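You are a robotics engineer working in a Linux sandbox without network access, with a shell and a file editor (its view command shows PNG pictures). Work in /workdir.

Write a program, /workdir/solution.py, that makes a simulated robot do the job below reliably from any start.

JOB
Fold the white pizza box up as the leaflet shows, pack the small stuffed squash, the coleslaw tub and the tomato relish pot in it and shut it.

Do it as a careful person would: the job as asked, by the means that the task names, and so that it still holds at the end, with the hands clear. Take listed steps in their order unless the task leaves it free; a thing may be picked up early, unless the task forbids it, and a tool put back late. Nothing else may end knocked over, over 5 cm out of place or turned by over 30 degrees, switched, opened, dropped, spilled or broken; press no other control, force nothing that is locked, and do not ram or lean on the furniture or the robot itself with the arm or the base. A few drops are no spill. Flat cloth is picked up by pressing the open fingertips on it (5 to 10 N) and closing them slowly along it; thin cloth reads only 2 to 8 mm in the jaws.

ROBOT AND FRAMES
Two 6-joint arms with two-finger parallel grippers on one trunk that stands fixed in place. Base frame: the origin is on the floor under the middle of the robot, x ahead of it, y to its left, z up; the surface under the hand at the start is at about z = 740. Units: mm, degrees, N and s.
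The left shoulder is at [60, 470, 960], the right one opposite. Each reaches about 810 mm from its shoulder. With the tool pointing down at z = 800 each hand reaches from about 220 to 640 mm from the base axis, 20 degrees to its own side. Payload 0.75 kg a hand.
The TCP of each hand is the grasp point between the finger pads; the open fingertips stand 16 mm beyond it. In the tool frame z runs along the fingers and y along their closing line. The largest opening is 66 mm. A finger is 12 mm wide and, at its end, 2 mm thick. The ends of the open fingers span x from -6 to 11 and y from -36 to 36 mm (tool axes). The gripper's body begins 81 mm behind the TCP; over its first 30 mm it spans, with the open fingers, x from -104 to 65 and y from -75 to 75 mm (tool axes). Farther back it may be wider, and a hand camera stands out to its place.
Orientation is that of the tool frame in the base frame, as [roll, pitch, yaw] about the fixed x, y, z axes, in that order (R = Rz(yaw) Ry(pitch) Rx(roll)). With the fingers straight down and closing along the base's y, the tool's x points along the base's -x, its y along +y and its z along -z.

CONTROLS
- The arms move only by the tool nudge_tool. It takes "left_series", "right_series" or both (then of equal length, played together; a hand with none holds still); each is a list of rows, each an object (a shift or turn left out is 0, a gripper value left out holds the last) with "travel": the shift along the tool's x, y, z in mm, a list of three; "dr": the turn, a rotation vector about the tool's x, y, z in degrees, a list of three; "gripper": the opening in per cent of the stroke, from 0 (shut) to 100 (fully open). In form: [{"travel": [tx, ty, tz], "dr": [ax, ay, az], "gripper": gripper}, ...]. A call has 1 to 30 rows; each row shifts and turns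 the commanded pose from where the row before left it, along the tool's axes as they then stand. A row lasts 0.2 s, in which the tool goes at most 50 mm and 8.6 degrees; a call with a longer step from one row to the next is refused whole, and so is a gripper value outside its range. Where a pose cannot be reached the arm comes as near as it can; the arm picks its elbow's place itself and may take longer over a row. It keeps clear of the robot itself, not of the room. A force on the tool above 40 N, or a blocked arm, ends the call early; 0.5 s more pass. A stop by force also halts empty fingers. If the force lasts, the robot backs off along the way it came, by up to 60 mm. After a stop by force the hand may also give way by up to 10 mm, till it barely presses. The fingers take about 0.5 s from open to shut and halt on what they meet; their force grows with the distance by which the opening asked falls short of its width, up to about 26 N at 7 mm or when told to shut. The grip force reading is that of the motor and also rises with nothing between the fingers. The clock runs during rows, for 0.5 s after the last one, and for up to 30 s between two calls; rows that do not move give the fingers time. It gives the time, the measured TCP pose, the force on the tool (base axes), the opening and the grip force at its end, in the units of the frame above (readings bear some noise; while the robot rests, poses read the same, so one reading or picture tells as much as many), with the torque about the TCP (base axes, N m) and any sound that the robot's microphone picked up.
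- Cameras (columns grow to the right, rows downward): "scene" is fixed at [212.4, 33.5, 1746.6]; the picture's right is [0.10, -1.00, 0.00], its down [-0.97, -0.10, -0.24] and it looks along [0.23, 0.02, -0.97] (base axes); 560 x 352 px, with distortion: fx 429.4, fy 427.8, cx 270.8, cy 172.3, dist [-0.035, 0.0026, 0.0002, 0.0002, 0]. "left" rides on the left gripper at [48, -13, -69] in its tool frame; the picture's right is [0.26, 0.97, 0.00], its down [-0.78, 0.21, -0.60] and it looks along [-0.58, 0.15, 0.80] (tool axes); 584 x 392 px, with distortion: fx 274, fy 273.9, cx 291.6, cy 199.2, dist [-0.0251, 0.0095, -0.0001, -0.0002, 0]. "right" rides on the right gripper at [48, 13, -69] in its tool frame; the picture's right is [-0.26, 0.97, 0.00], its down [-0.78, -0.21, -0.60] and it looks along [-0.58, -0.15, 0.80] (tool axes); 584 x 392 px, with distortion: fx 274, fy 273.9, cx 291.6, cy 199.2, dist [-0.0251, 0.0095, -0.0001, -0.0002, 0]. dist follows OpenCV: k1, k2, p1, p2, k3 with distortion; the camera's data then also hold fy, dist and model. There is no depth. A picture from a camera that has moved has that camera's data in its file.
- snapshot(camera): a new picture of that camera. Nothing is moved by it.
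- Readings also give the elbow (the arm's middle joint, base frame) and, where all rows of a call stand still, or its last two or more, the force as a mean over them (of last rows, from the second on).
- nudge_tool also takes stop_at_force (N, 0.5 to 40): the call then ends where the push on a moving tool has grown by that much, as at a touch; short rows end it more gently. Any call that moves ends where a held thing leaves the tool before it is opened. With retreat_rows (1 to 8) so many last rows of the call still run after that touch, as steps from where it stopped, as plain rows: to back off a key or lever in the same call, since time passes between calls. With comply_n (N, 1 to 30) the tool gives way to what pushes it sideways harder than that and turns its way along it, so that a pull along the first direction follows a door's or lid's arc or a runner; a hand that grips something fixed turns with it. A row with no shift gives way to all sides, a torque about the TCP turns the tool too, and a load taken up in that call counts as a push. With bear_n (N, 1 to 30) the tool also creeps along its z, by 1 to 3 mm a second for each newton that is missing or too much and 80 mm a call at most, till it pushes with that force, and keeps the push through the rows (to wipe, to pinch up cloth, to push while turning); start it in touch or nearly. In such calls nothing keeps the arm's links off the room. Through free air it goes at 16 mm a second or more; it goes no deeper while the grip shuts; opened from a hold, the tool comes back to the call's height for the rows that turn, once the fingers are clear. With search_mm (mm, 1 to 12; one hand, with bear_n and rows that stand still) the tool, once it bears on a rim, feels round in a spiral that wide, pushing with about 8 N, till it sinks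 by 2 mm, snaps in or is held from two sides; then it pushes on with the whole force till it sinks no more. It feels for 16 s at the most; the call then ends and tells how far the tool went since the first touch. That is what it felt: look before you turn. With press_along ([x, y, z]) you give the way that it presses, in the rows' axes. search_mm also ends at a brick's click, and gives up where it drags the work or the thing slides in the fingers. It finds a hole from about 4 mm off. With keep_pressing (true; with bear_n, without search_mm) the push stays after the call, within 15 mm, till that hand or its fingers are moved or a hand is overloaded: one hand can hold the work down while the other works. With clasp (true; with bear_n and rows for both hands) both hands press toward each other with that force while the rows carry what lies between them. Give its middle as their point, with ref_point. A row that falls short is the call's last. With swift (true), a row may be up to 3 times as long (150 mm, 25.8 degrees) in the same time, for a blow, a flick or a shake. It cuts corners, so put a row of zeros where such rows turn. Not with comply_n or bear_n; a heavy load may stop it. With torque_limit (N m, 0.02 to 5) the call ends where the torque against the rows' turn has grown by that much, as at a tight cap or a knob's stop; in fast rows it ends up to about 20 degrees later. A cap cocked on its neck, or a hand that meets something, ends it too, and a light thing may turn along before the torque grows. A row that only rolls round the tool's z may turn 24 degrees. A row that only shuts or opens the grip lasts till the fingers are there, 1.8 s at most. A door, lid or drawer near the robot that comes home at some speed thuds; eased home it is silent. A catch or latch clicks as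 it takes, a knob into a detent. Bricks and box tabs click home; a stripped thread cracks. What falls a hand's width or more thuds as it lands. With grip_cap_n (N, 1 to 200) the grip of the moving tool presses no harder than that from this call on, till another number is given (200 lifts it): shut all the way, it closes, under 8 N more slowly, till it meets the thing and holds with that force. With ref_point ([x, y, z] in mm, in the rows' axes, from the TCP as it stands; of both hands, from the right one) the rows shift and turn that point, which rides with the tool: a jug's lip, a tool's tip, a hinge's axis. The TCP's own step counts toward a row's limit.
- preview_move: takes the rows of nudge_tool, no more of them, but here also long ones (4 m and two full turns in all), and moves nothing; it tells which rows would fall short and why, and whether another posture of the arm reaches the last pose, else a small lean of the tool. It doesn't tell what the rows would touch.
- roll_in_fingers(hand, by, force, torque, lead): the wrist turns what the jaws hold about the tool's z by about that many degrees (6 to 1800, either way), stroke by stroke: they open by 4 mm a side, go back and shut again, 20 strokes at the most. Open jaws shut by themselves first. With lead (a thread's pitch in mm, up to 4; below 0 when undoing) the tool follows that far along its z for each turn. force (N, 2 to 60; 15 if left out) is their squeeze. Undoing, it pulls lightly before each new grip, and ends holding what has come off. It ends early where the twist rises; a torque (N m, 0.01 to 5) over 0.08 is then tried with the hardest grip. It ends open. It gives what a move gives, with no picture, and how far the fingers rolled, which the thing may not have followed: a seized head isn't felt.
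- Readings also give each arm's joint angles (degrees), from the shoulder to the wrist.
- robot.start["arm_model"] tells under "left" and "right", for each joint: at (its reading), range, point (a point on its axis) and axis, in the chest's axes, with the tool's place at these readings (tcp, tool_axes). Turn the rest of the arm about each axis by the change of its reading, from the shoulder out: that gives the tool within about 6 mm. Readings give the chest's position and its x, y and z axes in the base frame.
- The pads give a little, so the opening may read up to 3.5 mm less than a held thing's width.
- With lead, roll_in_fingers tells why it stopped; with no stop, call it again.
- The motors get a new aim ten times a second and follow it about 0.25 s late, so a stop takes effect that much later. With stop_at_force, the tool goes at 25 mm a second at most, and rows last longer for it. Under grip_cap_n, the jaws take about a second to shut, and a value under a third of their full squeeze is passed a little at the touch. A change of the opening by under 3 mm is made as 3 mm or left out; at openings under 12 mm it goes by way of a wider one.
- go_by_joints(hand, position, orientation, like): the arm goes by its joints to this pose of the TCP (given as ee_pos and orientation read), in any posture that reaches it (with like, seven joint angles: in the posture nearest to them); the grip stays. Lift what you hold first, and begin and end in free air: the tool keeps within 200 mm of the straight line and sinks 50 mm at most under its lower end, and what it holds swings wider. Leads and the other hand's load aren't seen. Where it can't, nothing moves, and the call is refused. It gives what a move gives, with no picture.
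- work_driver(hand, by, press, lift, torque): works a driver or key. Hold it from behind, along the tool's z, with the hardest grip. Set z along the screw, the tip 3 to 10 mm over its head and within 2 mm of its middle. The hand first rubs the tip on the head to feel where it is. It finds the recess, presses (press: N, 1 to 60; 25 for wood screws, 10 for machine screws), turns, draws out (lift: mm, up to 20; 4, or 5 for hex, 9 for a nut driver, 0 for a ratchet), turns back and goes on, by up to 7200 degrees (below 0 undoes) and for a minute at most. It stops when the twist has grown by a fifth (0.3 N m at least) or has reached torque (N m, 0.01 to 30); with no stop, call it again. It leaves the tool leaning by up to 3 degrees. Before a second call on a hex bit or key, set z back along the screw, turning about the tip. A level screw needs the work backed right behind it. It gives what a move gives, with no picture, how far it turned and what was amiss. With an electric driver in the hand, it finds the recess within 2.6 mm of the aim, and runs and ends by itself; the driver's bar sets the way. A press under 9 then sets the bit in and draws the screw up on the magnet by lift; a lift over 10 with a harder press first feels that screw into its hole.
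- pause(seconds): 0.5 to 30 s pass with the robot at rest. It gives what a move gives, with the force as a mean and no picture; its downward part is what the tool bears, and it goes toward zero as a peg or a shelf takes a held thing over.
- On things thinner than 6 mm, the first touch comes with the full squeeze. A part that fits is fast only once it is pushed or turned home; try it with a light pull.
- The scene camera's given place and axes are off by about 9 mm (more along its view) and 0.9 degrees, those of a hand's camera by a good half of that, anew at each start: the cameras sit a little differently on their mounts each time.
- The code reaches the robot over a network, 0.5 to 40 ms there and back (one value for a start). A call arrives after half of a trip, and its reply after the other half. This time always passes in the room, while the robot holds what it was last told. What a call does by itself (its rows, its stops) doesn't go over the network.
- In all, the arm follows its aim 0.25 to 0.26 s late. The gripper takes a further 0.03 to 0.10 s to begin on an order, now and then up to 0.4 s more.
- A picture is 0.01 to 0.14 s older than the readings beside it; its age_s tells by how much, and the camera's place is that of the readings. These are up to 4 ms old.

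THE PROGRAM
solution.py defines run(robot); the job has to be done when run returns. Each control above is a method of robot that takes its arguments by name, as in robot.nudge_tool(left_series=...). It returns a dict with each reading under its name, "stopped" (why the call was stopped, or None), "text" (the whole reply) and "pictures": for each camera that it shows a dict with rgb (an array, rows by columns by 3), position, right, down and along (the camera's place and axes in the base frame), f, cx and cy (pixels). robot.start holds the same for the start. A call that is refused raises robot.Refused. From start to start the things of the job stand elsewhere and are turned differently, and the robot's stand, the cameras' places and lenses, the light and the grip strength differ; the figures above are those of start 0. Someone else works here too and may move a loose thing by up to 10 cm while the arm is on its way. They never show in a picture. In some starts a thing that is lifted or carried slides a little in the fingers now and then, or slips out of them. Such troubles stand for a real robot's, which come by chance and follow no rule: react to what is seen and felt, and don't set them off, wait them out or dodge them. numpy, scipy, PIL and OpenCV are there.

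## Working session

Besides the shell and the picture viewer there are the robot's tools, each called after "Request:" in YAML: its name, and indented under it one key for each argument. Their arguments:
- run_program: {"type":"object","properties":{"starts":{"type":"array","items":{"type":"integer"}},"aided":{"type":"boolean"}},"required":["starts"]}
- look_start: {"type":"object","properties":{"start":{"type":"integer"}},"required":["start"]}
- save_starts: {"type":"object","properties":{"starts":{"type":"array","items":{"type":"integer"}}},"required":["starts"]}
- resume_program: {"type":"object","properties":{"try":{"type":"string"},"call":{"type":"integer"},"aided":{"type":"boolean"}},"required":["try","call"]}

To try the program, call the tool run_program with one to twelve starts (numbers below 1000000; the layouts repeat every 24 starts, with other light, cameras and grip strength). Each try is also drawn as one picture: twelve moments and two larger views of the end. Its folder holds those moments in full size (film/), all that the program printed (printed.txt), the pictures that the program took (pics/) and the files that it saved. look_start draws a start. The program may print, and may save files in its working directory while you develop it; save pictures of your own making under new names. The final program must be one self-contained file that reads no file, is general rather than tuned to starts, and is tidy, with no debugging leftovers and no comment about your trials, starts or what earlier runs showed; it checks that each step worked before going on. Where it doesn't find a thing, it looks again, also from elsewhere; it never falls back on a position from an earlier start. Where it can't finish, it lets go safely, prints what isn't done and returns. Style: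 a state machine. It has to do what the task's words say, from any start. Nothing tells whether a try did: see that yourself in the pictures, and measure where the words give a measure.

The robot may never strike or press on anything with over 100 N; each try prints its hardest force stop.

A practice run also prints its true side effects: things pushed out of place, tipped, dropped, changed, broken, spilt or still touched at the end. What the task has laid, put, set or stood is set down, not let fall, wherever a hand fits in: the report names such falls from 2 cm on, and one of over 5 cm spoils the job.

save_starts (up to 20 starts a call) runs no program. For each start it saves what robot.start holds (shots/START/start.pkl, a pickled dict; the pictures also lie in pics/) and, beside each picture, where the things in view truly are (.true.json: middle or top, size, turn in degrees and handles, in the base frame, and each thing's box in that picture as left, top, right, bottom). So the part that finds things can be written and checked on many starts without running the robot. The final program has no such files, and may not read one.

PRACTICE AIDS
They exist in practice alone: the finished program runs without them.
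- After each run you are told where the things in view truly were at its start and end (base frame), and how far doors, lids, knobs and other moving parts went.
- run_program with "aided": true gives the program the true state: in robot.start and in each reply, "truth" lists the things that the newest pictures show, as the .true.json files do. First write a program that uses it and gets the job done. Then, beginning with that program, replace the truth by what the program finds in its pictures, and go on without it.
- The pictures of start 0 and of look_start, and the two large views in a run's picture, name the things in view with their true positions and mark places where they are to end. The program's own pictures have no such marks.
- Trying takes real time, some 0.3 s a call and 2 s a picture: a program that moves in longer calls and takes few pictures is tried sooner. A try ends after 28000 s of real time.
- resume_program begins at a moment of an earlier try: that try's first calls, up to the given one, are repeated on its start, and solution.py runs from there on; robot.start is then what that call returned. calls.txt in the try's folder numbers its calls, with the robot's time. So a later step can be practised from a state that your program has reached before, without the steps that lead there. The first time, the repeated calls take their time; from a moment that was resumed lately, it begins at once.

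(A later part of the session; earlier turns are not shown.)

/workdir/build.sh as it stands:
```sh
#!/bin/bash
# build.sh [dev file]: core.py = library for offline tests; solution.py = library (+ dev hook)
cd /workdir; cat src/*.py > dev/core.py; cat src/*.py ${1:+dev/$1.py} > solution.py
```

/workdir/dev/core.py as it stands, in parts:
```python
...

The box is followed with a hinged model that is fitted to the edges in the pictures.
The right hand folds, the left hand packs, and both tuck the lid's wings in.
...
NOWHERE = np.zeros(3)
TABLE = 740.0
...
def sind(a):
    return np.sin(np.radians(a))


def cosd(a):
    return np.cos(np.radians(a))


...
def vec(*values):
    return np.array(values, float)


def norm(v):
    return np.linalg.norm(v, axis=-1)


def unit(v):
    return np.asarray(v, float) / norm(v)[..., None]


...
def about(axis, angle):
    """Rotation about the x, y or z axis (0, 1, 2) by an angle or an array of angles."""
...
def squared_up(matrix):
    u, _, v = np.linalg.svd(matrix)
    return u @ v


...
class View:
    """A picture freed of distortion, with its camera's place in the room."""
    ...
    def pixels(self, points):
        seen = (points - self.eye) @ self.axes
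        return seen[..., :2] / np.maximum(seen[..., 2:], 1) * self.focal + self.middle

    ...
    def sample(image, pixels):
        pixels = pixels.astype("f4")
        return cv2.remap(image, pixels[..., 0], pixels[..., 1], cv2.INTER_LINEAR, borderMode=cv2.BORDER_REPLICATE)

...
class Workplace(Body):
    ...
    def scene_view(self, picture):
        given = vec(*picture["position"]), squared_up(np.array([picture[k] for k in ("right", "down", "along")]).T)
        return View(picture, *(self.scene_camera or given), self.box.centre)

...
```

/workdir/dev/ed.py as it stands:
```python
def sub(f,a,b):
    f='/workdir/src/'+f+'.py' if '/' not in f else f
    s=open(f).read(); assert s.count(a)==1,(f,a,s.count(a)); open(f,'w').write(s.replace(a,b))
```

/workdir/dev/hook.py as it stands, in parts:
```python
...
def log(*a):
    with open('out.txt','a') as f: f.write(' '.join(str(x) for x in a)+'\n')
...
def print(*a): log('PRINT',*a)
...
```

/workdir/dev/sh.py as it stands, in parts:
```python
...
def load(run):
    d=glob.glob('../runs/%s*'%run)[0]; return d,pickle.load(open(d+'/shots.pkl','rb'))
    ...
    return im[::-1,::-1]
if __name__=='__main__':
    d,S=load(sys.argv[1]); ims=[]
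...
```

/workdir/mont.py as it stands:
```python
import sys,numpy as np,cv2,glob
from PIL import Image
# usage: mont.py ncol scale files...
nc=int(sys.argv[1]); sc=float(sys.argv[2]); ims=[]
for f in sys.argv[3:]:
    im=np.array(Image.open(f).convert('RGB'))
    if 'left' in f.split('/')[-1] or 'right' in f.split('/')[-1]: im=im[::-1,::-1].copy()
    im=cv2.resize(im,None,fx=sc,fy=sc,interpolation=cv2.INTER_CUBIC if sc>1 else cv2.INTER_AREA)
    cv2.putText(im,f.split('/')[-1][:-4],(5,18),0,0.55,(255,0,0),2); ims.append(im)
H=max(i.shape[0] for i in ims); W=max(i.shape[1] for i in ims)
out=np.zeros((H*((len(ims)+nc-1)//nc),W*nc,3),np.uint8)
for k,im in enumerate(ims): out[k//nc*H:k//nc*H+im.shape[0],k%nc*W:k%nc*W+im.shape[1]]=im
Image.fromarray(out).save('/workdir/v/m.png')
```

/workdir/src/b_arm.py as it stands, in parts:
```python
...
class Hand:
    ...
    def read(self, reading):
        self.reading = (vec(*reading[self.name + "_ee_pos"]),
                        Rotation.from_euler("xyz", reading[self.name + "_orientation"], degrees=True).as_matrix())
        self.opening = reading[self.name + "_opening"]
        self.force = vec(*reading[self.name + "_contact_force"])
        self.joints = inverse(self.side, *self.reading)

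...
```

View /workdir/v/m.png

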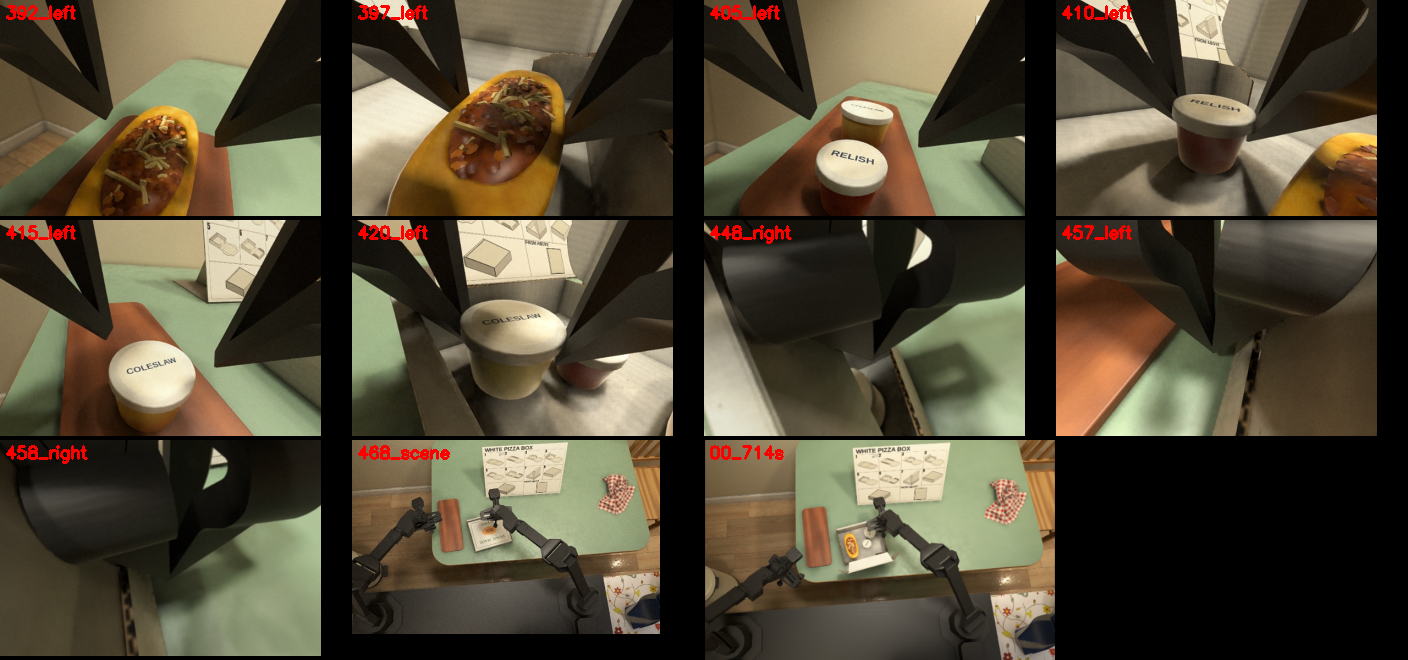

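```bash
cd /workdir
cat > src/i_pack.py <<'E'


# ---------------------------------------------------------------- packing

class Food(NamedTuple):
    name: str
    width: float
    length: float
    height: float
    spot: tuple  # its place in the box

    @property
    def oblong(self):
        return self.length > self.width


FOODS = [Food("squash", 56, 125, 37, (-44, -7)), Food("relish pot", 42, 42, 30, (42, -42)), Food("coleslaw tub", 56, 56, 38, (42, 24))]
BOARD = 10


class Item(NamedTuple):
    """A food where it stands: the middle of its foot, and the heading of its length."""
    food: Food
    foot: np.ndarray
    heading: float = 0
    score: float = 0


class Spotter:
    """Finds a food by its rim: a pale lid on something darker, or yellow flesh on something less yellow."""

    ROUND = np.column_stack([cosd(np.arange(0, 360, 9)), sind(np.arange(0, 360, 9)), np.zeros(40)])

    def __init__(self, view, food):
        self.view, self.food = view, food
        red, green, blue = cv2.split(view.colour)
        pale = (blue > .62 * red) & (view.green < .35) & (blue > 50)
        yellow = (np.minimum(green, .8 * red) - blue) / (red + green + blue + 15)
        self.filling = ((blue < .55 * red) & (view.green < 0) if food.oblong else pale).astype("f4")
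        self.tone = np.clip(yellow / .09, 0, 3.2) if food.oblong else np.log(blue + 15) / .25

    def outline(self, feet, headings, every=1):
        """Points of the silhouette and their outward normals; on the camera's side it runs below the rim."""
        half, spins = vec(self.food.length, self.food.width, 2) / 2, about(2, -headings)
        points, normals = (self.ROUND[::every] * half) @ spins, unit(self.ROUND[::every] / half) @ spins
        facing = np.clip(3 * (normals * unit((self.view.eye - feet) * [1, 1, 0])[:, None]).sum(-1, keepdims=True), 0, 1)
        drop = 5 + 9 * facing if self.food.oblong else 5 * facing
        return feet[:, None] + points + Z * (self.food.height - drop), normals

    def scores(self, feet, headings, slack, every=1):
        view = self.view
        points, normals = self.outline(feet, headings, every)
        slack = max(slack, 1.4 * norm(feet[0] - view.eye) / view.focal[0])
        inner, outer = (view.pixels(points + normals * step) for step in (-slack, slack))
        step = np.tanh(view.sample(self.tone, inner) - view.sample(self.tone, outer))
        seen = 1 - np.maximum(view.sample(view.hidden, inner), view.sample(view.hidden, outer))
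        middle = points.mean(1, keepdims=True)
        filled = view.sample(self.filling, view.pixels(middle + .72 * (points - middle)))
        return (np.minimum(step, 2 * filled - 1) * seen + .25 * (1 - seen)).mean(1)

    def best(self, feet):
        """The likeliest place near any of these feet."""
        view, food = self.view, self.food
        tops = view.pixels(feet[:, None] + Z * food.height + self.ROUND[::7] * food.width / 4)
        feet = feet[np.concatenate([view.sample(self.filling, part).mean(1) for part in np.array_split(tops, 4)]) > .7]
        if not len(feet):
            return Item(food, NOWHERE)
        headings = np.arange(0, 180, 10 if food.oblong else 180)
        scores = np.array([self.scores(feet, np.full(len(feet), heading), 4, 2) for heading in headings])
        items = []
        for _ in range(3):
            heading, foot = np.unravel_index(scores.argmax(), scores.shape)
            items.append(self.refine(feet[foot], headings[heading]))
            scores[:, norm(feet - feet[foot]) < 20] = -1
        return max(items, key=lambda item: item.score)

    def refine(self, foot, heading):
        """Climb to the best fit; from near by, the rim's size also tells how far off it is."""
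        sight = unit(foot + Z * self.food.height - self.view.eye)
        free = [X, Y, sight * (norm(foot - self.view.eye) < 350) * 2]
        moves = np.array(list(itertools.product(*[(0, -1, 1)] * 3, (0, -1, 1) if self.food.oblong else (0,))))
        for pitch in (3, 3, 2, 2, 1.5, 1.5, 1, 1, 1, .5, .5):
            feet, headings = foot + pitch * moves[:, :3] @ free, heading + pitch * moves[:, 3]
            scores = self.scores(feet, headings, max(pitch, 1.2))
            best = np.argmax(scores - .01 * np.maximum(np.abs(feet[:, 2] - TABLE - BOARD / 2) - BOARD, 0))
            foot, heading = feet[best], headings[best]
        return Item(self.food, foot, heading, self.scores(feet, headings, 2.5)[best])
E
cd dev; cat > _f.py <<'E'
from ed import sub
sub('d_see','''        red, green, blue = cv2.split(smooth * (200 / np.percentile(smooth.reshape(-1, 3)[::7], 97, axis=0)).astype("f4"))
''','''        self.colour = smooth * (200 / np.percentile(smooth.reshape(-1, 3)[::7], 97, axis=0)).astype("f4")
        red, green, blue = cv2.split(self.colour)
''')
E
python3 _f.py; cd ..; ./build.sh; cat > dev/tf.py <<'E'
from core import *
import pickle,glob,json,sys,time
from PIL import Image
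np.set_printoptions(precision=1,suppress=True,linewidth=200)
def given(p): return vec(*p['position']),squared_up(np.array([p[k] for k in('right','down','along')]).T)
def grid(c,r,p=4):
    x,y=np.meshgrid(np.arange(c[0]-r[0],c[0]+r[0]+1,p),np.arange(c[1]-r[1],c[1]+r[1]+1,p)); return np.column_stack([x.ravel(),y.ravel(),np.full(x.size,TABLE+BOARD)])
def draw(v,items,name):
    im=v.rgb.copy()
    for it in items:
        if it.score>.3:
            p=v.pixels(Spotter(v,it.food).outline(it.foot[None],np.array([it.heading]))[0][0])
            for q in p: cv2.circle(im,tuple(int(a) for a in q),1,[(255,0,255),(255,0,0),(0,0,255)][FOODS.index(it.food)],-1)
    Image.fromarray(im).save('../v/%s.png'%name)
if __name__=='__main__':
  if sys.argv[1]=='s':
    for s in range(24):
        st=pickle.load(open(f'../shots/{s}/start.pkl','rb')); p=st['pictures']['scene']; v=View(p,*given(p),NOWHERE)
        T={}
        for f in glob.glob(f'../shots/{s}/pics/*.true.json'):
            d=json.load(open(f)); d=d if isinstance(d,list) else d.get('things',d.get('truth'))
            for t in d: T[t['name']]=t
        o=[]; t0=time.time()
        for f in FOODS:
            t=[t for n,t in T.items() if f.name in n][0]; G=grid((480,0),(290,440)); sp=Spotter(v,f); it=sp.best(G); far=norm(G[:,:2]-t['centre'][:2])>(90 if f.oblong else 45); o2=sp.best(G[far])
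            o.append('%.2f/%.2f %s'%(it.score,o2.score,(it.foot[:2]-t['centre'][:2]).round().astype(int))+(' %.0f'%((it.heading-t['yaw'])%180-90) if f.oblong else ''))
        print(s,' | '.join(o),'%.1fs'%(time.time()-t0))
  else:
    for f in sys.argv[1:]:
        p=json.load(open(f[:-3]+'json')); p['rgb']=np.array(Image.open(f).convert('RGB')); e,a=given(p); v=View(p,e,a,e)
        its=[Spotter(v,fd).best(grid(e,(260,260))) for fd in FOODS]; print(f[8:],*['%.2f %s %.0f'%(i.score,i.foot,i.heading) for i in its],sep=' | '); draw(v,its,'f%d'%sys.argv.index(f))
E
cd dev; python3 tf.py s
```

```text
0 0.66/0.25 [ 11 -12] 5 | 1.00/0.60 [ 15 -12] | 1.00/0.55 [ 16 -12] 0.7s
1 0.53/0.25 [  6 -19] -14 | 1.00/0.58 [  2 -19] | 1.00/0.54 [  4 -19] 0.7s
2 0.52/0.25 [20 12] 7 | 0.88/0.56 [13 12] | 0.76/0.76 [  91 -200] 0.6s
3 0.66/0.25 [-8  4] 4 | 1.00/0.60 [-5  4] | 1.00/0.73 [-6  4] 0.6s
4 0.68/0.28 [-7 -2] 4 | 1.00/0.60 [-2  0] | 1.00/0.49 [-2  0] 0.6s
5 0.58/0.27 [11  9] -13 | 1.00/0.63 [ 7 10] | 1.00/0.85 [ 8 10] 0.7s
6 0.75/0.42 [-4 -6] 4 | 0.99/0.83 [-2 -4] | 0.92/0.78 [-6 -6] 0.7s
7 0.60/0.19 [-20  26] -12 | 1.00/0.60 [-20  24] | 1.00/0.51 [-20  26] 0.6s
8 0.62/0.25 [12 -7] 1 | 1.00/0.63 [14 -1] | 1.00/0.44 [14 -2] 0.8s
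9 0.48/0.25 [28 42] -58 | 0.99/0.78 [ 2 18] | 0.81/0.81 [-74  24] 0.7s
10 0.64/-0.25 [17 10] 7 | 1.00/0.63 [22  8] | 1.00/0.55 [21  9] 0.7s
11 0.64/0.25 [-9 -5] 4 | 1.00/0.60 [-5 -4] | 1.00/0.47 [-4 -5] 0.7s
12 0.67/0.26 [11 12] -6 | 1.00/0.60 [12  9] | 1.00/0.57 [11  9] 0.7s
13 0.58/0.30 [-12   3] 0 | 1.00/0.65 [-13   6] | 1.00/0.47 [-12   7] 0.7s
14 0.59/0.47 [-17 -20] 0 | 0.88/0.88 [-96  15] | 0.56/0.54 [-20  -9] 0.7s
15 0.66/0.11 [ 7 -6] -6 | 0.72/0.72 [ -46 -368] | 0.62/0.51 [-3 -9] 0.6s
16 0.44/0.28 [10 -7] 9 | 1.00/0.62 [2 0] | 0.85/0.48 [ 0 -2] 0.7s
17 0.58/0.22 [0 9] -11 | 0.57/0.57 [  41 -371] | 0.44/0.44 [-176 -198] 0.6s
18 0.67/0.25 [-1 11] 10 | 1.00/0.56 [-10   9] | 0.98/0.52 [-10   6] 0.7s
19 0.65/0.26 [10 -8] 9 | 1.00/0.56 [12 -6] | 0.51/0.51 [-122 -414] 0.7s
20 0.68/0.25 [3 2] -5 | 1.00/0.62 [ 2 -3] | 1.00/0.74 [ 2 -2] 0.6s
21 0.57/0.40 [22  6] -4 | 0.98/0.57 [22  4] | 1.00/0.56 [22  4] 0.7s
22 0.60/0.37 [34 28] -9 | 0.96/0.96 [27 36] | 0.96/0.96 [30 36] 0.9s
23 0.69/0.35 [-21 -15] -3 | 0.63/0.63 [66 -8] | 0.79/0.50 [-14 -14] 0.7s
```

```bash
cd /workdir/dev; python3 - <<'E'
from tf import *
ims=[]
for s in (2,9,14,15,17,19,23,16,1,5):
    st=pickle.load(open(f'../shots/{s}/start.pkl','rb')); p=st['pictures']['scene']; v=View(p,*given(p),NOWHERE)
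    its=[Spotter(v,f).best(grid((480,0),(290,440))) for f in FOODS]; draw(v,its,'t')
    im=np.array(Image.open('../v/t.png')); c=v.pixels(its[0].foot).astype(int)
    im=np.pad(im,((80,80),(80,80),(0,0)))[c[1]:c[1]+160,c[0]+20:c[0]+140]; ims.append(cv2.resize(im,None,fx=2,fy=2))
Image.fromarray(np.vstack([np.hstack(ims[:5]),np.hstack(ims[5:])])).save('../v/m.png')
E
python3 tf.py ../runs/083_start{0,7,18,22}/pics/0{3[3-9],4?}_left.png ../runs/07[79]*/pics/*_left.png 2>&1 | grep -v Errno | head -30
```

```text
/workdir/dev/core.py:49: RuntimeWarning: invalid value encountered in divide
  return np.asarray(v, float) / norm(v)[..., None]
083_start0/pics/033_left.png | 0.74 [586.1 311.5 758.8] 14 | 0.45 [510.  423.  736.8] 0 | 0.36 [504.7 406.2 748.7] 0
083_start0/pics/036_left.png | 0.56 [585.7 315.5 755.2] 16 | 0.46 [647.2  74.9 750. ] 0 | 0.65 [467.  285.8 754.4] 0
083_start0/pics/038_left.png | 0.39 [547.3 322.6 745.7] 152 | 0.74 [393.4 265.9 751.8] 0 | 0.59 [477.1 286.  748.7] 0
Traceback (most recent call last):
  File "/workdir/dev/tf.py", line 30, in <module>
    p=json.load(open(f[:-3]+'json')); p['rgb']=np.array(Image.open(f).convert('RGB')); e,a=given(p); v=View(p,e,a,e)
                ~~~~^^^^^^^^^^^^^^^
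```

View /workdir/v/m.png

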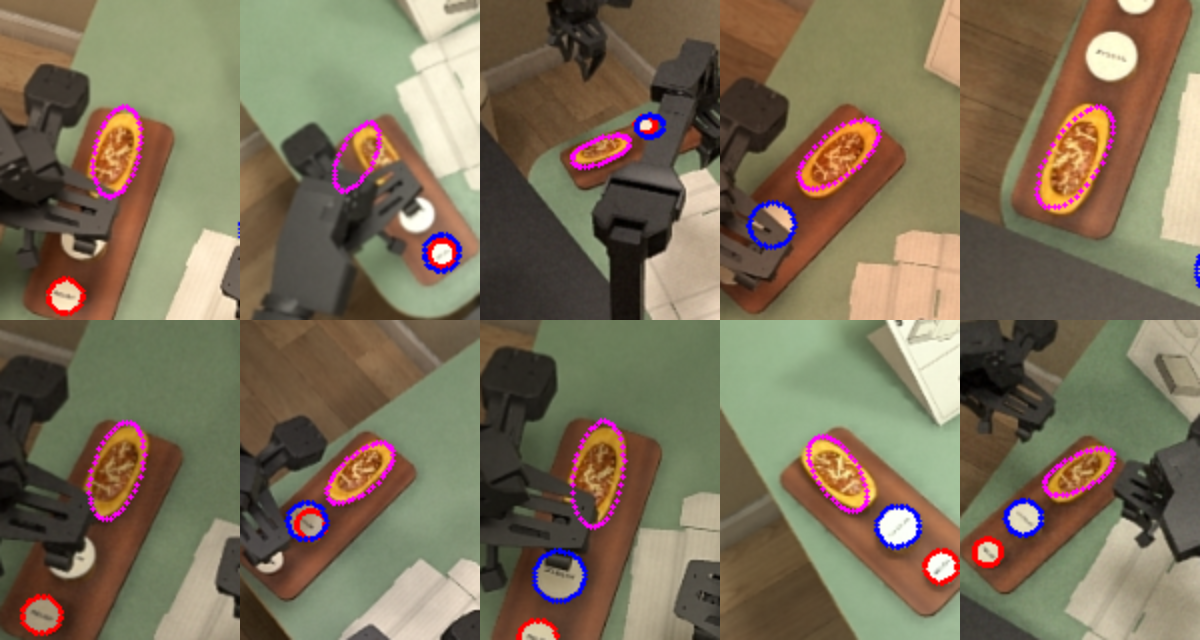

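```bash
cd /workdir/dev; cat > _f.py <<'E'
from ed import sub
sub('i_pack','''        half, spins = vec(self.food.length, self.food.width, 2) / 2, about(2, -headings)
        points, normals = (self.ROUND[::every] * half) @ spins, unit(self.ROUND[::every] / half) @ spins
''','''        half, spins, power = vec(self.food.length, self.food.width, 2) / 2, about(2, -headings), self.BOXY * self.food.oblong
        signs, sizes = np.sign(self.ROUND[::every]), np.abs(self.ROUND[::every])
        points, normals = (signs * sizes ** (1 - power) * half) @ spins, unit(signs * sizes ** (1 + power) / half) @ spins
''')
sub('i_pack','''np.zeros(40)])
''','''np.zeros(40)])
    BOXY, DROP, YELLOW = .2, (5, 9), .09
''')
sub('i_pack','5 + 9 * facing if','self.DROP[0] + self.DROP[1] * facing if')
sub('i_pack','yellow / .09, 0, 3.2','yellow / self.YELLOW, 0, .29 / self.YELLOW')
sub('i_pack','(view.green < .35)','(view.green < .7)')
E
python3 _f.py; cd ..; ./build.sh; cd dev; cat > tf2.py <<'E'
from tf import *
V=[]
for s in (0,3,4,7,10,11,12,17,18,20,1,5):
    st=pickle.load(open(f'../shots/{s}/start.pkl','rb')); p=st['pictures']['scene']; v=View(p,*given(p),NOWHERE)
    t=[t for f in glob.glob(f'../shots/{s}/pics/*.true.json') for t in (lambda d:d if isinstance(d,list) else d.get('things',d.get('truth')))(json.load(open(f))) if 'squash' in t['name']][0]
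    V.append((v,t))
for s in (0,7,18,22):
    d=[x for x in pickle.load(open(f'../runs/083_start{s}/data.pkl','rb')) if x['tag']=='small stuffed squash'][0]; p=d['pic']
    if 'rgb' not in p: p['rgb']=np.array(Image.open(sorted(glob.glob(f'../runs/083_start{s}/pics/*left.png'))[-3]).convert('RGB'))
    t=[t for t in d['truth'] if 'squash' in t['name']][0]; e,a=given(p); V.append((View(p,e,a,e),t))
if __name__=='__main__':
  for w,l,b,dr,y in eval(sys.argv[1]):
    Spotter.BOXY,Spotter.DROP,Spotter.YELLOW=b,dr,y; f=FOODS[0]._replace(width=w,length=l); R=[]
    for i,(v,t) in enumerate(V):
        it=Spotter(v,f).best(grid(t['centre'],(50,50))); R.append([it.score,(it.heading-t['yaw'])%180-90,it.foot[2]])
        if i>=12: FOODS[0]=f; draw(v,[it],'f%d'%i)
    R=np.array(R); print(w,l,b,dr,y,'%.2f %.1f'%(R[:12,0].mean(),R[:12,1].std()),np.round(R[12:,0],2).tolist(),R[12:,1],R[12:,2])
E
python3 tf2.py "[(w,l,b,d,.09) for w,l in((56,125),(60,125),(56,118),(60,118)) for b in(.1,.2,.3) for d in((5,9),)]"
```

```text
Traceback (most recent call last):
  File "/workdir/dev/tf2.py", line 8, in <module>
    d=[x for x in pickle.load(open(f'../runs/083_start{s}/data.pkl','rb')) if x['tag']=='small stuffed squash'][0]; p=d['pic']
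      ~~~~~~~~~~~~~~~~~~~~~~~~~~~~~~~~~~~~~~~~~~~~~~~~~~~~~~~~~~~~~~~~~~~~~~~~~~~~~~~~~~~~~~~~~~~~~~~~~~~~~~~~~^^^
IndexError: list index out of range
```

```bash
cd /workdir/dev; python3 - <<'E'
s=open('tf2.py').read()
s=s.replace("""    d=[x for x in pickle.load(open(f'../runs/083_start{s}/data.pkl','rb')) if x['tag']=='small stuffed squash'][0]; p=d['pic']
    if 'rgb' not in p: p['rgb']=np.array(Image.open(sorted(glob.glob(f'../runs/083_start{s}/pics/*left.png'))[-3]).convert('RGB'))
    t=[t for t in d['truth'] if 'squash' in t['name']][0]; e,a=given(p); V.append((View(p,e,a,e),t))""","""    f=sorted(glob.glob(f'../runs/083_start{s}/pics/*left.png'))[-3]; p=json.load(open(f[:-3]+'json')); p['rgb']=np.array(Image.open(f).convert('RGB'))
    t=[t for d in pickle.load(open(f'../runs/083_start{s}/data.pkl','rb')) for t in d['truth'] if 'squash' in t['name']][0]; e,a=given(p); V.append((View(p,e,a,e),t))""")
open('tf2.py','w').write(s)
E
python3 tf2.py "[(w,l,b,d,.09) for w,l in((56,125),(60,125),(56,118),(60,118)) for b in(.1,.2,.3) for d in((5,9),)]"
```

```text
56 125 0.1 (5, 9) 0.09 0.68 3.7 [0.74, 0.55, 0.47, 0.73] [1.  0.  2.  3.5] [757.2 750.  743.7 739.7]
56 125 0.2 (5, 9) 0.09 0.73 3.3 [0.75, 0.52, 0.46, 0.72] [1.5 1.5 1.5 3. ] [755.4 750.  754.9 737.8]
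56 125 0.3 (5, 9) 0.09 0.78 1.2 [0.74, 0.57, 0.45, 0.71] [ 1.   1.  -3.5  3.5] [753.6 747.2 747.9 735. ]
60 125 0.1 (5, 9) 0.09 0.76 3.5 [0.73, 0.56, 0.47, 0.75] [2.5 0.  4.5 3. ] [750.9 743.6 742.3 733.8]
60 125 0.2 (5, 9) 0.09 0.80 1.2 [0.76, 0.57, 0.45, 0.74] [ 1.5  0.5 11.   4. ] [749.1 741.5 752.1 730. ]
60 125 0.3 (5, 9) 0.09 0.84 0.8 [0.74, 0.6, 0.46, 0.5] [ 1.   1.5  1.  -2.5] [747.3 738.7 735.3 750.9]
56 118 0.1 (5, 9) 0.09 0.64 5.0 [0.73, 0.55, 0.48, 0.76] [2.5 0.  4.  2.5] [757.  750.9 748.6 740.6]
56 118 0.2 (5, 9) 0.09 0.68 4.0 [0.72, 0.55, 0.47, 0.75] [-1.5  1.5 -2.5  2.5] [755.3 750.  737.4 736. ]
56 118 0.3 (5, 9) 0.09 0.71 4.3 [0.75, 0.6, 0.45, 0.73] [ 2.   0.5 -6.   3. ] [753.5 746.2 754.9 736. ]
60 118 0.1 (5, 9) 0.09 0.71 4.1 [0.72, 0.56, 0.48, 0.74] [0.  1.  5.  2.5] [751.7 744.5 741.6 735.1]
60 118 0.2 (5, 9) 0.09 0.73 3.1 [0.72, 0.58, 0.46, 0.54] [ 0.5  0.5  2.5 -6.5] [749.1 742.7 748.6 735.4]
60 118 0.3 (5, 9) 0.09 0.76 2.7 [0.68, 0.59, 0.45, 0.76] [-1.5  1.5  3.   3. ] [744.6 740.8 740.9 730.8]
```

```bash
cd /workdir/dev; python3 tf2.py "[(w,l,b,d,y) for w,l,b,d,y in ((56,125,.4,(5,9),.09),(58,127,.3,(0,12),.09),(58,127,.3,(5,9),.06),(58,127,.3,(5,9),.09))]"; cd ..; python3 mont.py 4 0.55 v/f12.png v/f13.png v/f14.png v/f15.png
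```

```text
56 125 0.4 (5, 9) 0.09 0.81 1.0 [0.71, 0.6, 0.41, 0.64] [ 2.  2. 20.  4.] [751.8 743.4 743.6 738.7]
58 127 0.3 (0, 12) 0.09 0.84 1.0 [0.75, 0.55, 0.41, 0.51] [ 1.5  2.5 19.5 -3.5] [745.3 737.8 752.1 753.8]
58 127 0.3 (5, 9) 0.06 0.93 0.9 [0.75, 0.61, 0.47, 0.7] [1.5 0.5 2.5 3. ] [750.9 742.5 748.  734.9]
58 127 0.3 (5, 9) 0.09 0.83 1.0 [0.74, 0.58, 0.44, 0.73] [ 1.5  1.  -6.5  3.5] [750.9 743.4 746.6 731.2]
```

View /workdir/v/m.png

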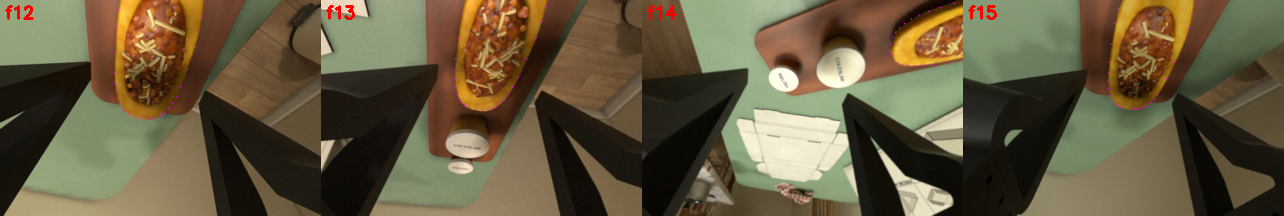

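```bash
cd /workdir/dev; cat fake.py; grep -n "def tipv\|^def at\|^def lean\|^def frame" -A2 lib5.py | head -20
```

```text
# planner dry run with a perfect robot: fake.py [-v] starts...
from core import *
import core,pickle,sys,time,glob,json
np.set_printoptions(precision=0,suppress=True,linewidth=200)
class Robot:
    class Refused(Exception): pass
    def __init__(s,st):
        s.start=pickle.load(open(f'../shots/{st}/start.pkl','rb')); s.t=0; s.calls=0
        s.p={h:[vec(*s.start[h+'_ee_pos']),Rotation.from_euler('xyz',s.start[h+'_orientation'],degrees=True).as_matrix(),66.] for h in('left','right')}
    def reply(s):
        r=dict(text='',stopped=None); s.calls+=1
        for h,(p,R,w) in s.p.items(): r.update({h+'_ee_pos':p,h+'_orientation':Rotation.from_matrix(R).as_euler('xyz',degrees=True),h+'_opening':w,h+'_contact_force':[0,0,0]})
        return r
    def pause(s,seconds): s.t+=seconds; return s.reply()
    def nudge_tool(s,**k):
        for h in s.p:
            for row in k.get(h+'_series',[]):
                p,R,w=s.p[h]; s.p[h]=[p+R@row['travel'],R@turn(row.get('dr',[0,0,0])),max(row['gripper']*.66,3) if 'gripper' in row else w]
        s.t+=.5+.2*max(len(v) for n,v in k.items() if n.endswith('series')); return s.reply()
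core.COMPLIANCE[:]=0; core.BACKLASH[:]=1e-6
def see(s,hand,doubts=None): s.box=s.box._replace(doubts=np.full(15,1.)); s.robot.t+=1; return True
Workplace.see=see
def expect(s,panel,angle,beside=()):
    b=s.box; a=b.angles[panel]
    if panel in(1,2):
        angle=min(angle,83); b=b.moved(b.axes@X*(4 if panel==1 else -7))
    if panel==7: angle=min(angle,44); b=b.moved(b.axes@Y*-5)
    s.box=b.bent(panel,angle,1)
Workplace.expect=expect
core.Stroke.rock=lambda s,w:-2.4
_l=Lock.carry_out
def lock(s,w):
    _l(s,w)
Lock.carry_out=lock
V='-v' in sys.argv; OUT=[]
_c=Workplace.choose
def choose(s,t,l=()):
    st=_c(s,t,l); m=st.margin(s,Places.of(s.box))[0]; n=type(st).__name__[:4]+str(getattr(st,'crease',[''])[0])
    if V: print('   ',n,'%.0f'%m,s.box.centre[:2],round(s.box.yaw))
    if m<25: OUT.append('%s!%.0f'%(n,m))
    return st
Workplace.choose=choose
for c in(Drag,Slide):
    def wrap_(f):
        def g(s,w,p): OUT.append('>%.0f,%.0f,%.0f'%(*p[-1].centre[:2],p[-1].yaw)); return f(s,w,p)
        return g
    c.carry=wrap_(c.carry)
for n,f in list(vars(Job).items()):
    if callable(f) and f.__code__.co_argcount==1 and n[0]!='_' and n!='locked':
        def w_(f,n):
            def g(s):
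                if getattr(s,'now',0)!=n: s.now=n; OUT.append(n.split('_')[-1][:5].upper())
                return f(s)
            return g
        setattr(Job,n,w_(f,n))
def setup(st):
    job=Job(Robot(st)); w=job.work; T=json.load(open(f'../shots/{st}/pics/000_scene.true.json'))['things']; b=T[0]; w.box=Box(vec(*b['centre'][:2],740),wrap(b['yaw']-180)); job.T=T
    f=sorted(sum((glob.glob(f'../runs/*_start{st+24*k}/room.pkl') for k in range(1)),[]))
    if f: w.room=Room.__new__(Room); vars(w.room).update(pickle.load(open(f[-1],'rb')))
    else:
        from t4 import room_for
        w.room=Room(w.box,[room_for(st)[2]])
    w.park(w.hands.values(),80); return job
if __name__=='__main__':
  for st in [int(a) for a in sys.argv[1:] if a!='-v'] or range(24):
    OUT.clear(); t0=time.process_time(); job=setup(st); b=job.work.box; job.run('raise_sides'); print(st,b.centre[:2],round(b.yaw),*OUT,'t=%.0f calls %d cpu %.1f'%(job.work.robot.t,job.work.robot.calls,time.process_time()-t0))
11:def frame(z,y):
12-    z=unit(z); y=np.array(y,float); y=unit(y-z*(y@z)); return np.column_stack([np.cross(y,z),y,z])
13-DOWN=frame([0,0,-1],[0,1,0])
14:def tipv(side,op): return np.array([4.6,side*op/2,14.6])
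15-def print(*a):
16-    with open('out.txt','a') as f: f.write(' '.join(str(x) for x in a)+'\n')
--
126:def lean(d,t):
127-    d=unit([d[0],d[1],0]); t=np.radians(t); return frame(d*np.sin(t)+[0,0,-np.cos(t)],np.cross([0,0,1],d))
128:def at(tip,R,op=0,side=0,F=(0,0,0),g=None): return dict(tip=np.array(tip,float),R=R,w=op,side=side,F=F,g=g)
129-def run(robot):
130-    try: main(Bot(robot))
```

```bash
cd /workdir/dev; cat > _f.py <<'E'
from ed import sub
import re
sub('i_pack','''    BOXY, DROP, YELLOW = .2, (5, 9), .09
''','')
sub('i_pack','self.DROP[0] + self.DROP[1] * facing if','5 + 9 * facing if')
sub('i_pack','yellow / self.YELLOW, 0, .29 / self.YELLOW','yellow / .06, 0, 5')
sub('i_pack','self.BOXY * self.food.oblong','.3 * self.food.oblong')
sub('i_pack','Food("squash", 56, 125','Food("squash", 57, 126')
sub('i_pack','''pale = (blue > .62 * red) & (view.green < .7) & (blue > 50)''','''pale = (blue > .55 * red) & (view.green < .7) & (blue > 40)''')
sub('i_pack','''        return (np.minimum(step, 2 * filled - 1) * seen + .25 * (1 - seen)).mean(1)''','''        return ((step - .6 * (1 - filled)) * seen + .3 * (1 - seen)).mean(1)''')
sub('i_pack','''free = [X, Y, sight * (norm(foot - self.view.eye) < 350) * 2]''','''free = [X, Y, 2 * sight * (norm(foot - self.view.eye) < 350 and not self.food.oblong)]''')
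sub('i_pack',"from near by, the rim's size","from near by, a lid's size")
E
python3 _f.py; cd ..; ./build.sh; cd dev; python3 tf.py $(for s in 0 7 18 22; do ls ../runs/083_start$s/pics/*left.png | tail -3; done) ../runs/07[79]*/pics/*_left.png 2>&1 | grep -v -i warn | sed 's/pics.//'; cd ..; python3 mont.py 4 0.55 v/f{2,3,6,9,11,12,14,15,16,17,18}.png
```

```text
  return np.asarray(v, float) / norm(v)[..., None]
083_start0/033_left.png | 0.77 [591.1 312.8 750. ] 15 | 0.49 [510.  423.  736.8] 0 | 0.40 [504.7 406.2 748.7] 0
083_start0/036_left.png | 0.59 [594.7 317.9 750. ] 16 | 0.46 [647.2  74.9 750. ] 0 | 0.67 [467.  285.8 754.4] 0
083_start0/038_left.png | 0.45 [538.6 323.  750. ] 158 | 0.75 [393.4 265.9 751.8] 0 | 0.61 [477.1 286.  748.7] 0
083_start7/035_left.png | 0.60 [404.4 279.  750. ] -1 | 0.80 [612.2 277.7 742.8] 0 | 0.93 [548.7 280.4 736.9] 0
083_start7/037_left.png | 0.28 [725.2 394.2 750. ] 172 | 0.66 [610.4 276.5 746.7] 0 | 0.70 [534.4 276.1 746.4] 0
083_start7/039_left.png | 0.32 [552.4 272.1 750. ] 63 | 0.73 [611.6 275.4 745.8] 0 | 0.37 [572.8 343.5 744.3] 0
083_start18/036_left.png | 0.46 [587.5 101.  750. ] 56 | 0.82 [437.  -28.2 742.5] 0 | 0.81 [499.6  19.5 743.6] 0
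083_start18/038_left.png | 0.53 [586.2  90.3 750. ] 32 | 0.64 [438.7 -39.2 739.4] 0 | 0.84 [501.8  15.9 745.8] 0
083_start18/040_left.png | 0.44 [586.8  99.8 750. ] 52 | 0.81 [440.  -31.1 744.8] 0 | 0.60 [506.7  18.8 744.9] 0
083_start22/037_left.png | 0.57 [437.3  85.7 750. ] 18 | 0.32 [429.7  31.4 752. ] 0 | 0.35 [416.8 191.8 755.1] 0
083_start22/039_left.png | 0.39 [370.3  91.9 750. ] 10 | 0.76 [288.9  -9.8 743.3] 0 | 0.87 [357.1  32.5 737.3] 0
083_start22/041_left.png | 0.39 [401.6 116.1 750. ] 90 | 0.94 [286.3  -0.1 738.1] 0 | 0.73 [355.9  39.1 728.4] 0
077_start12/392_left.png | 0.66 [585.  151.4 750. ] -0 | 0.33 [567.2 252.7 754.6] 0 | 0.33 [563.  258.3 748.1] 0
077_start12/397_left.png | 0.58 [355.9 -94.7 750. ] 92 | 0.43 [411.5 -80.2 747.5] 0 | 0.42 [403.  -53.  753.6] 0
079_start12/405_left.png | 0.32 [395.7 148.5 750. ] 36 | 0.75 [465.4 142.5 757.6] 0 | 0.98 [465.3 144.4 747.4] 0
079_start12/410_left.png | 0.39 [336.2 -82.2 750. ] 126 | 0.46 [427.4 -56.4 745.7] 0 | 0.39 [399.9 -67.9 746. ] 0
079_start12/415_left.png | 0.32 [579.7 158.5 750. ] 38 | 0.45 [477.3 132.4 754.6] 0 | 0.90 [474.6 144.8 752.8] 0
079_start12/420_left.png | 0.30 [655.8 -81.4 750. ] -3 | 0.53 [ 577.  -101.9  756.9] 0 | 0.55 [456.9 -59.3 753.9] 0
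```

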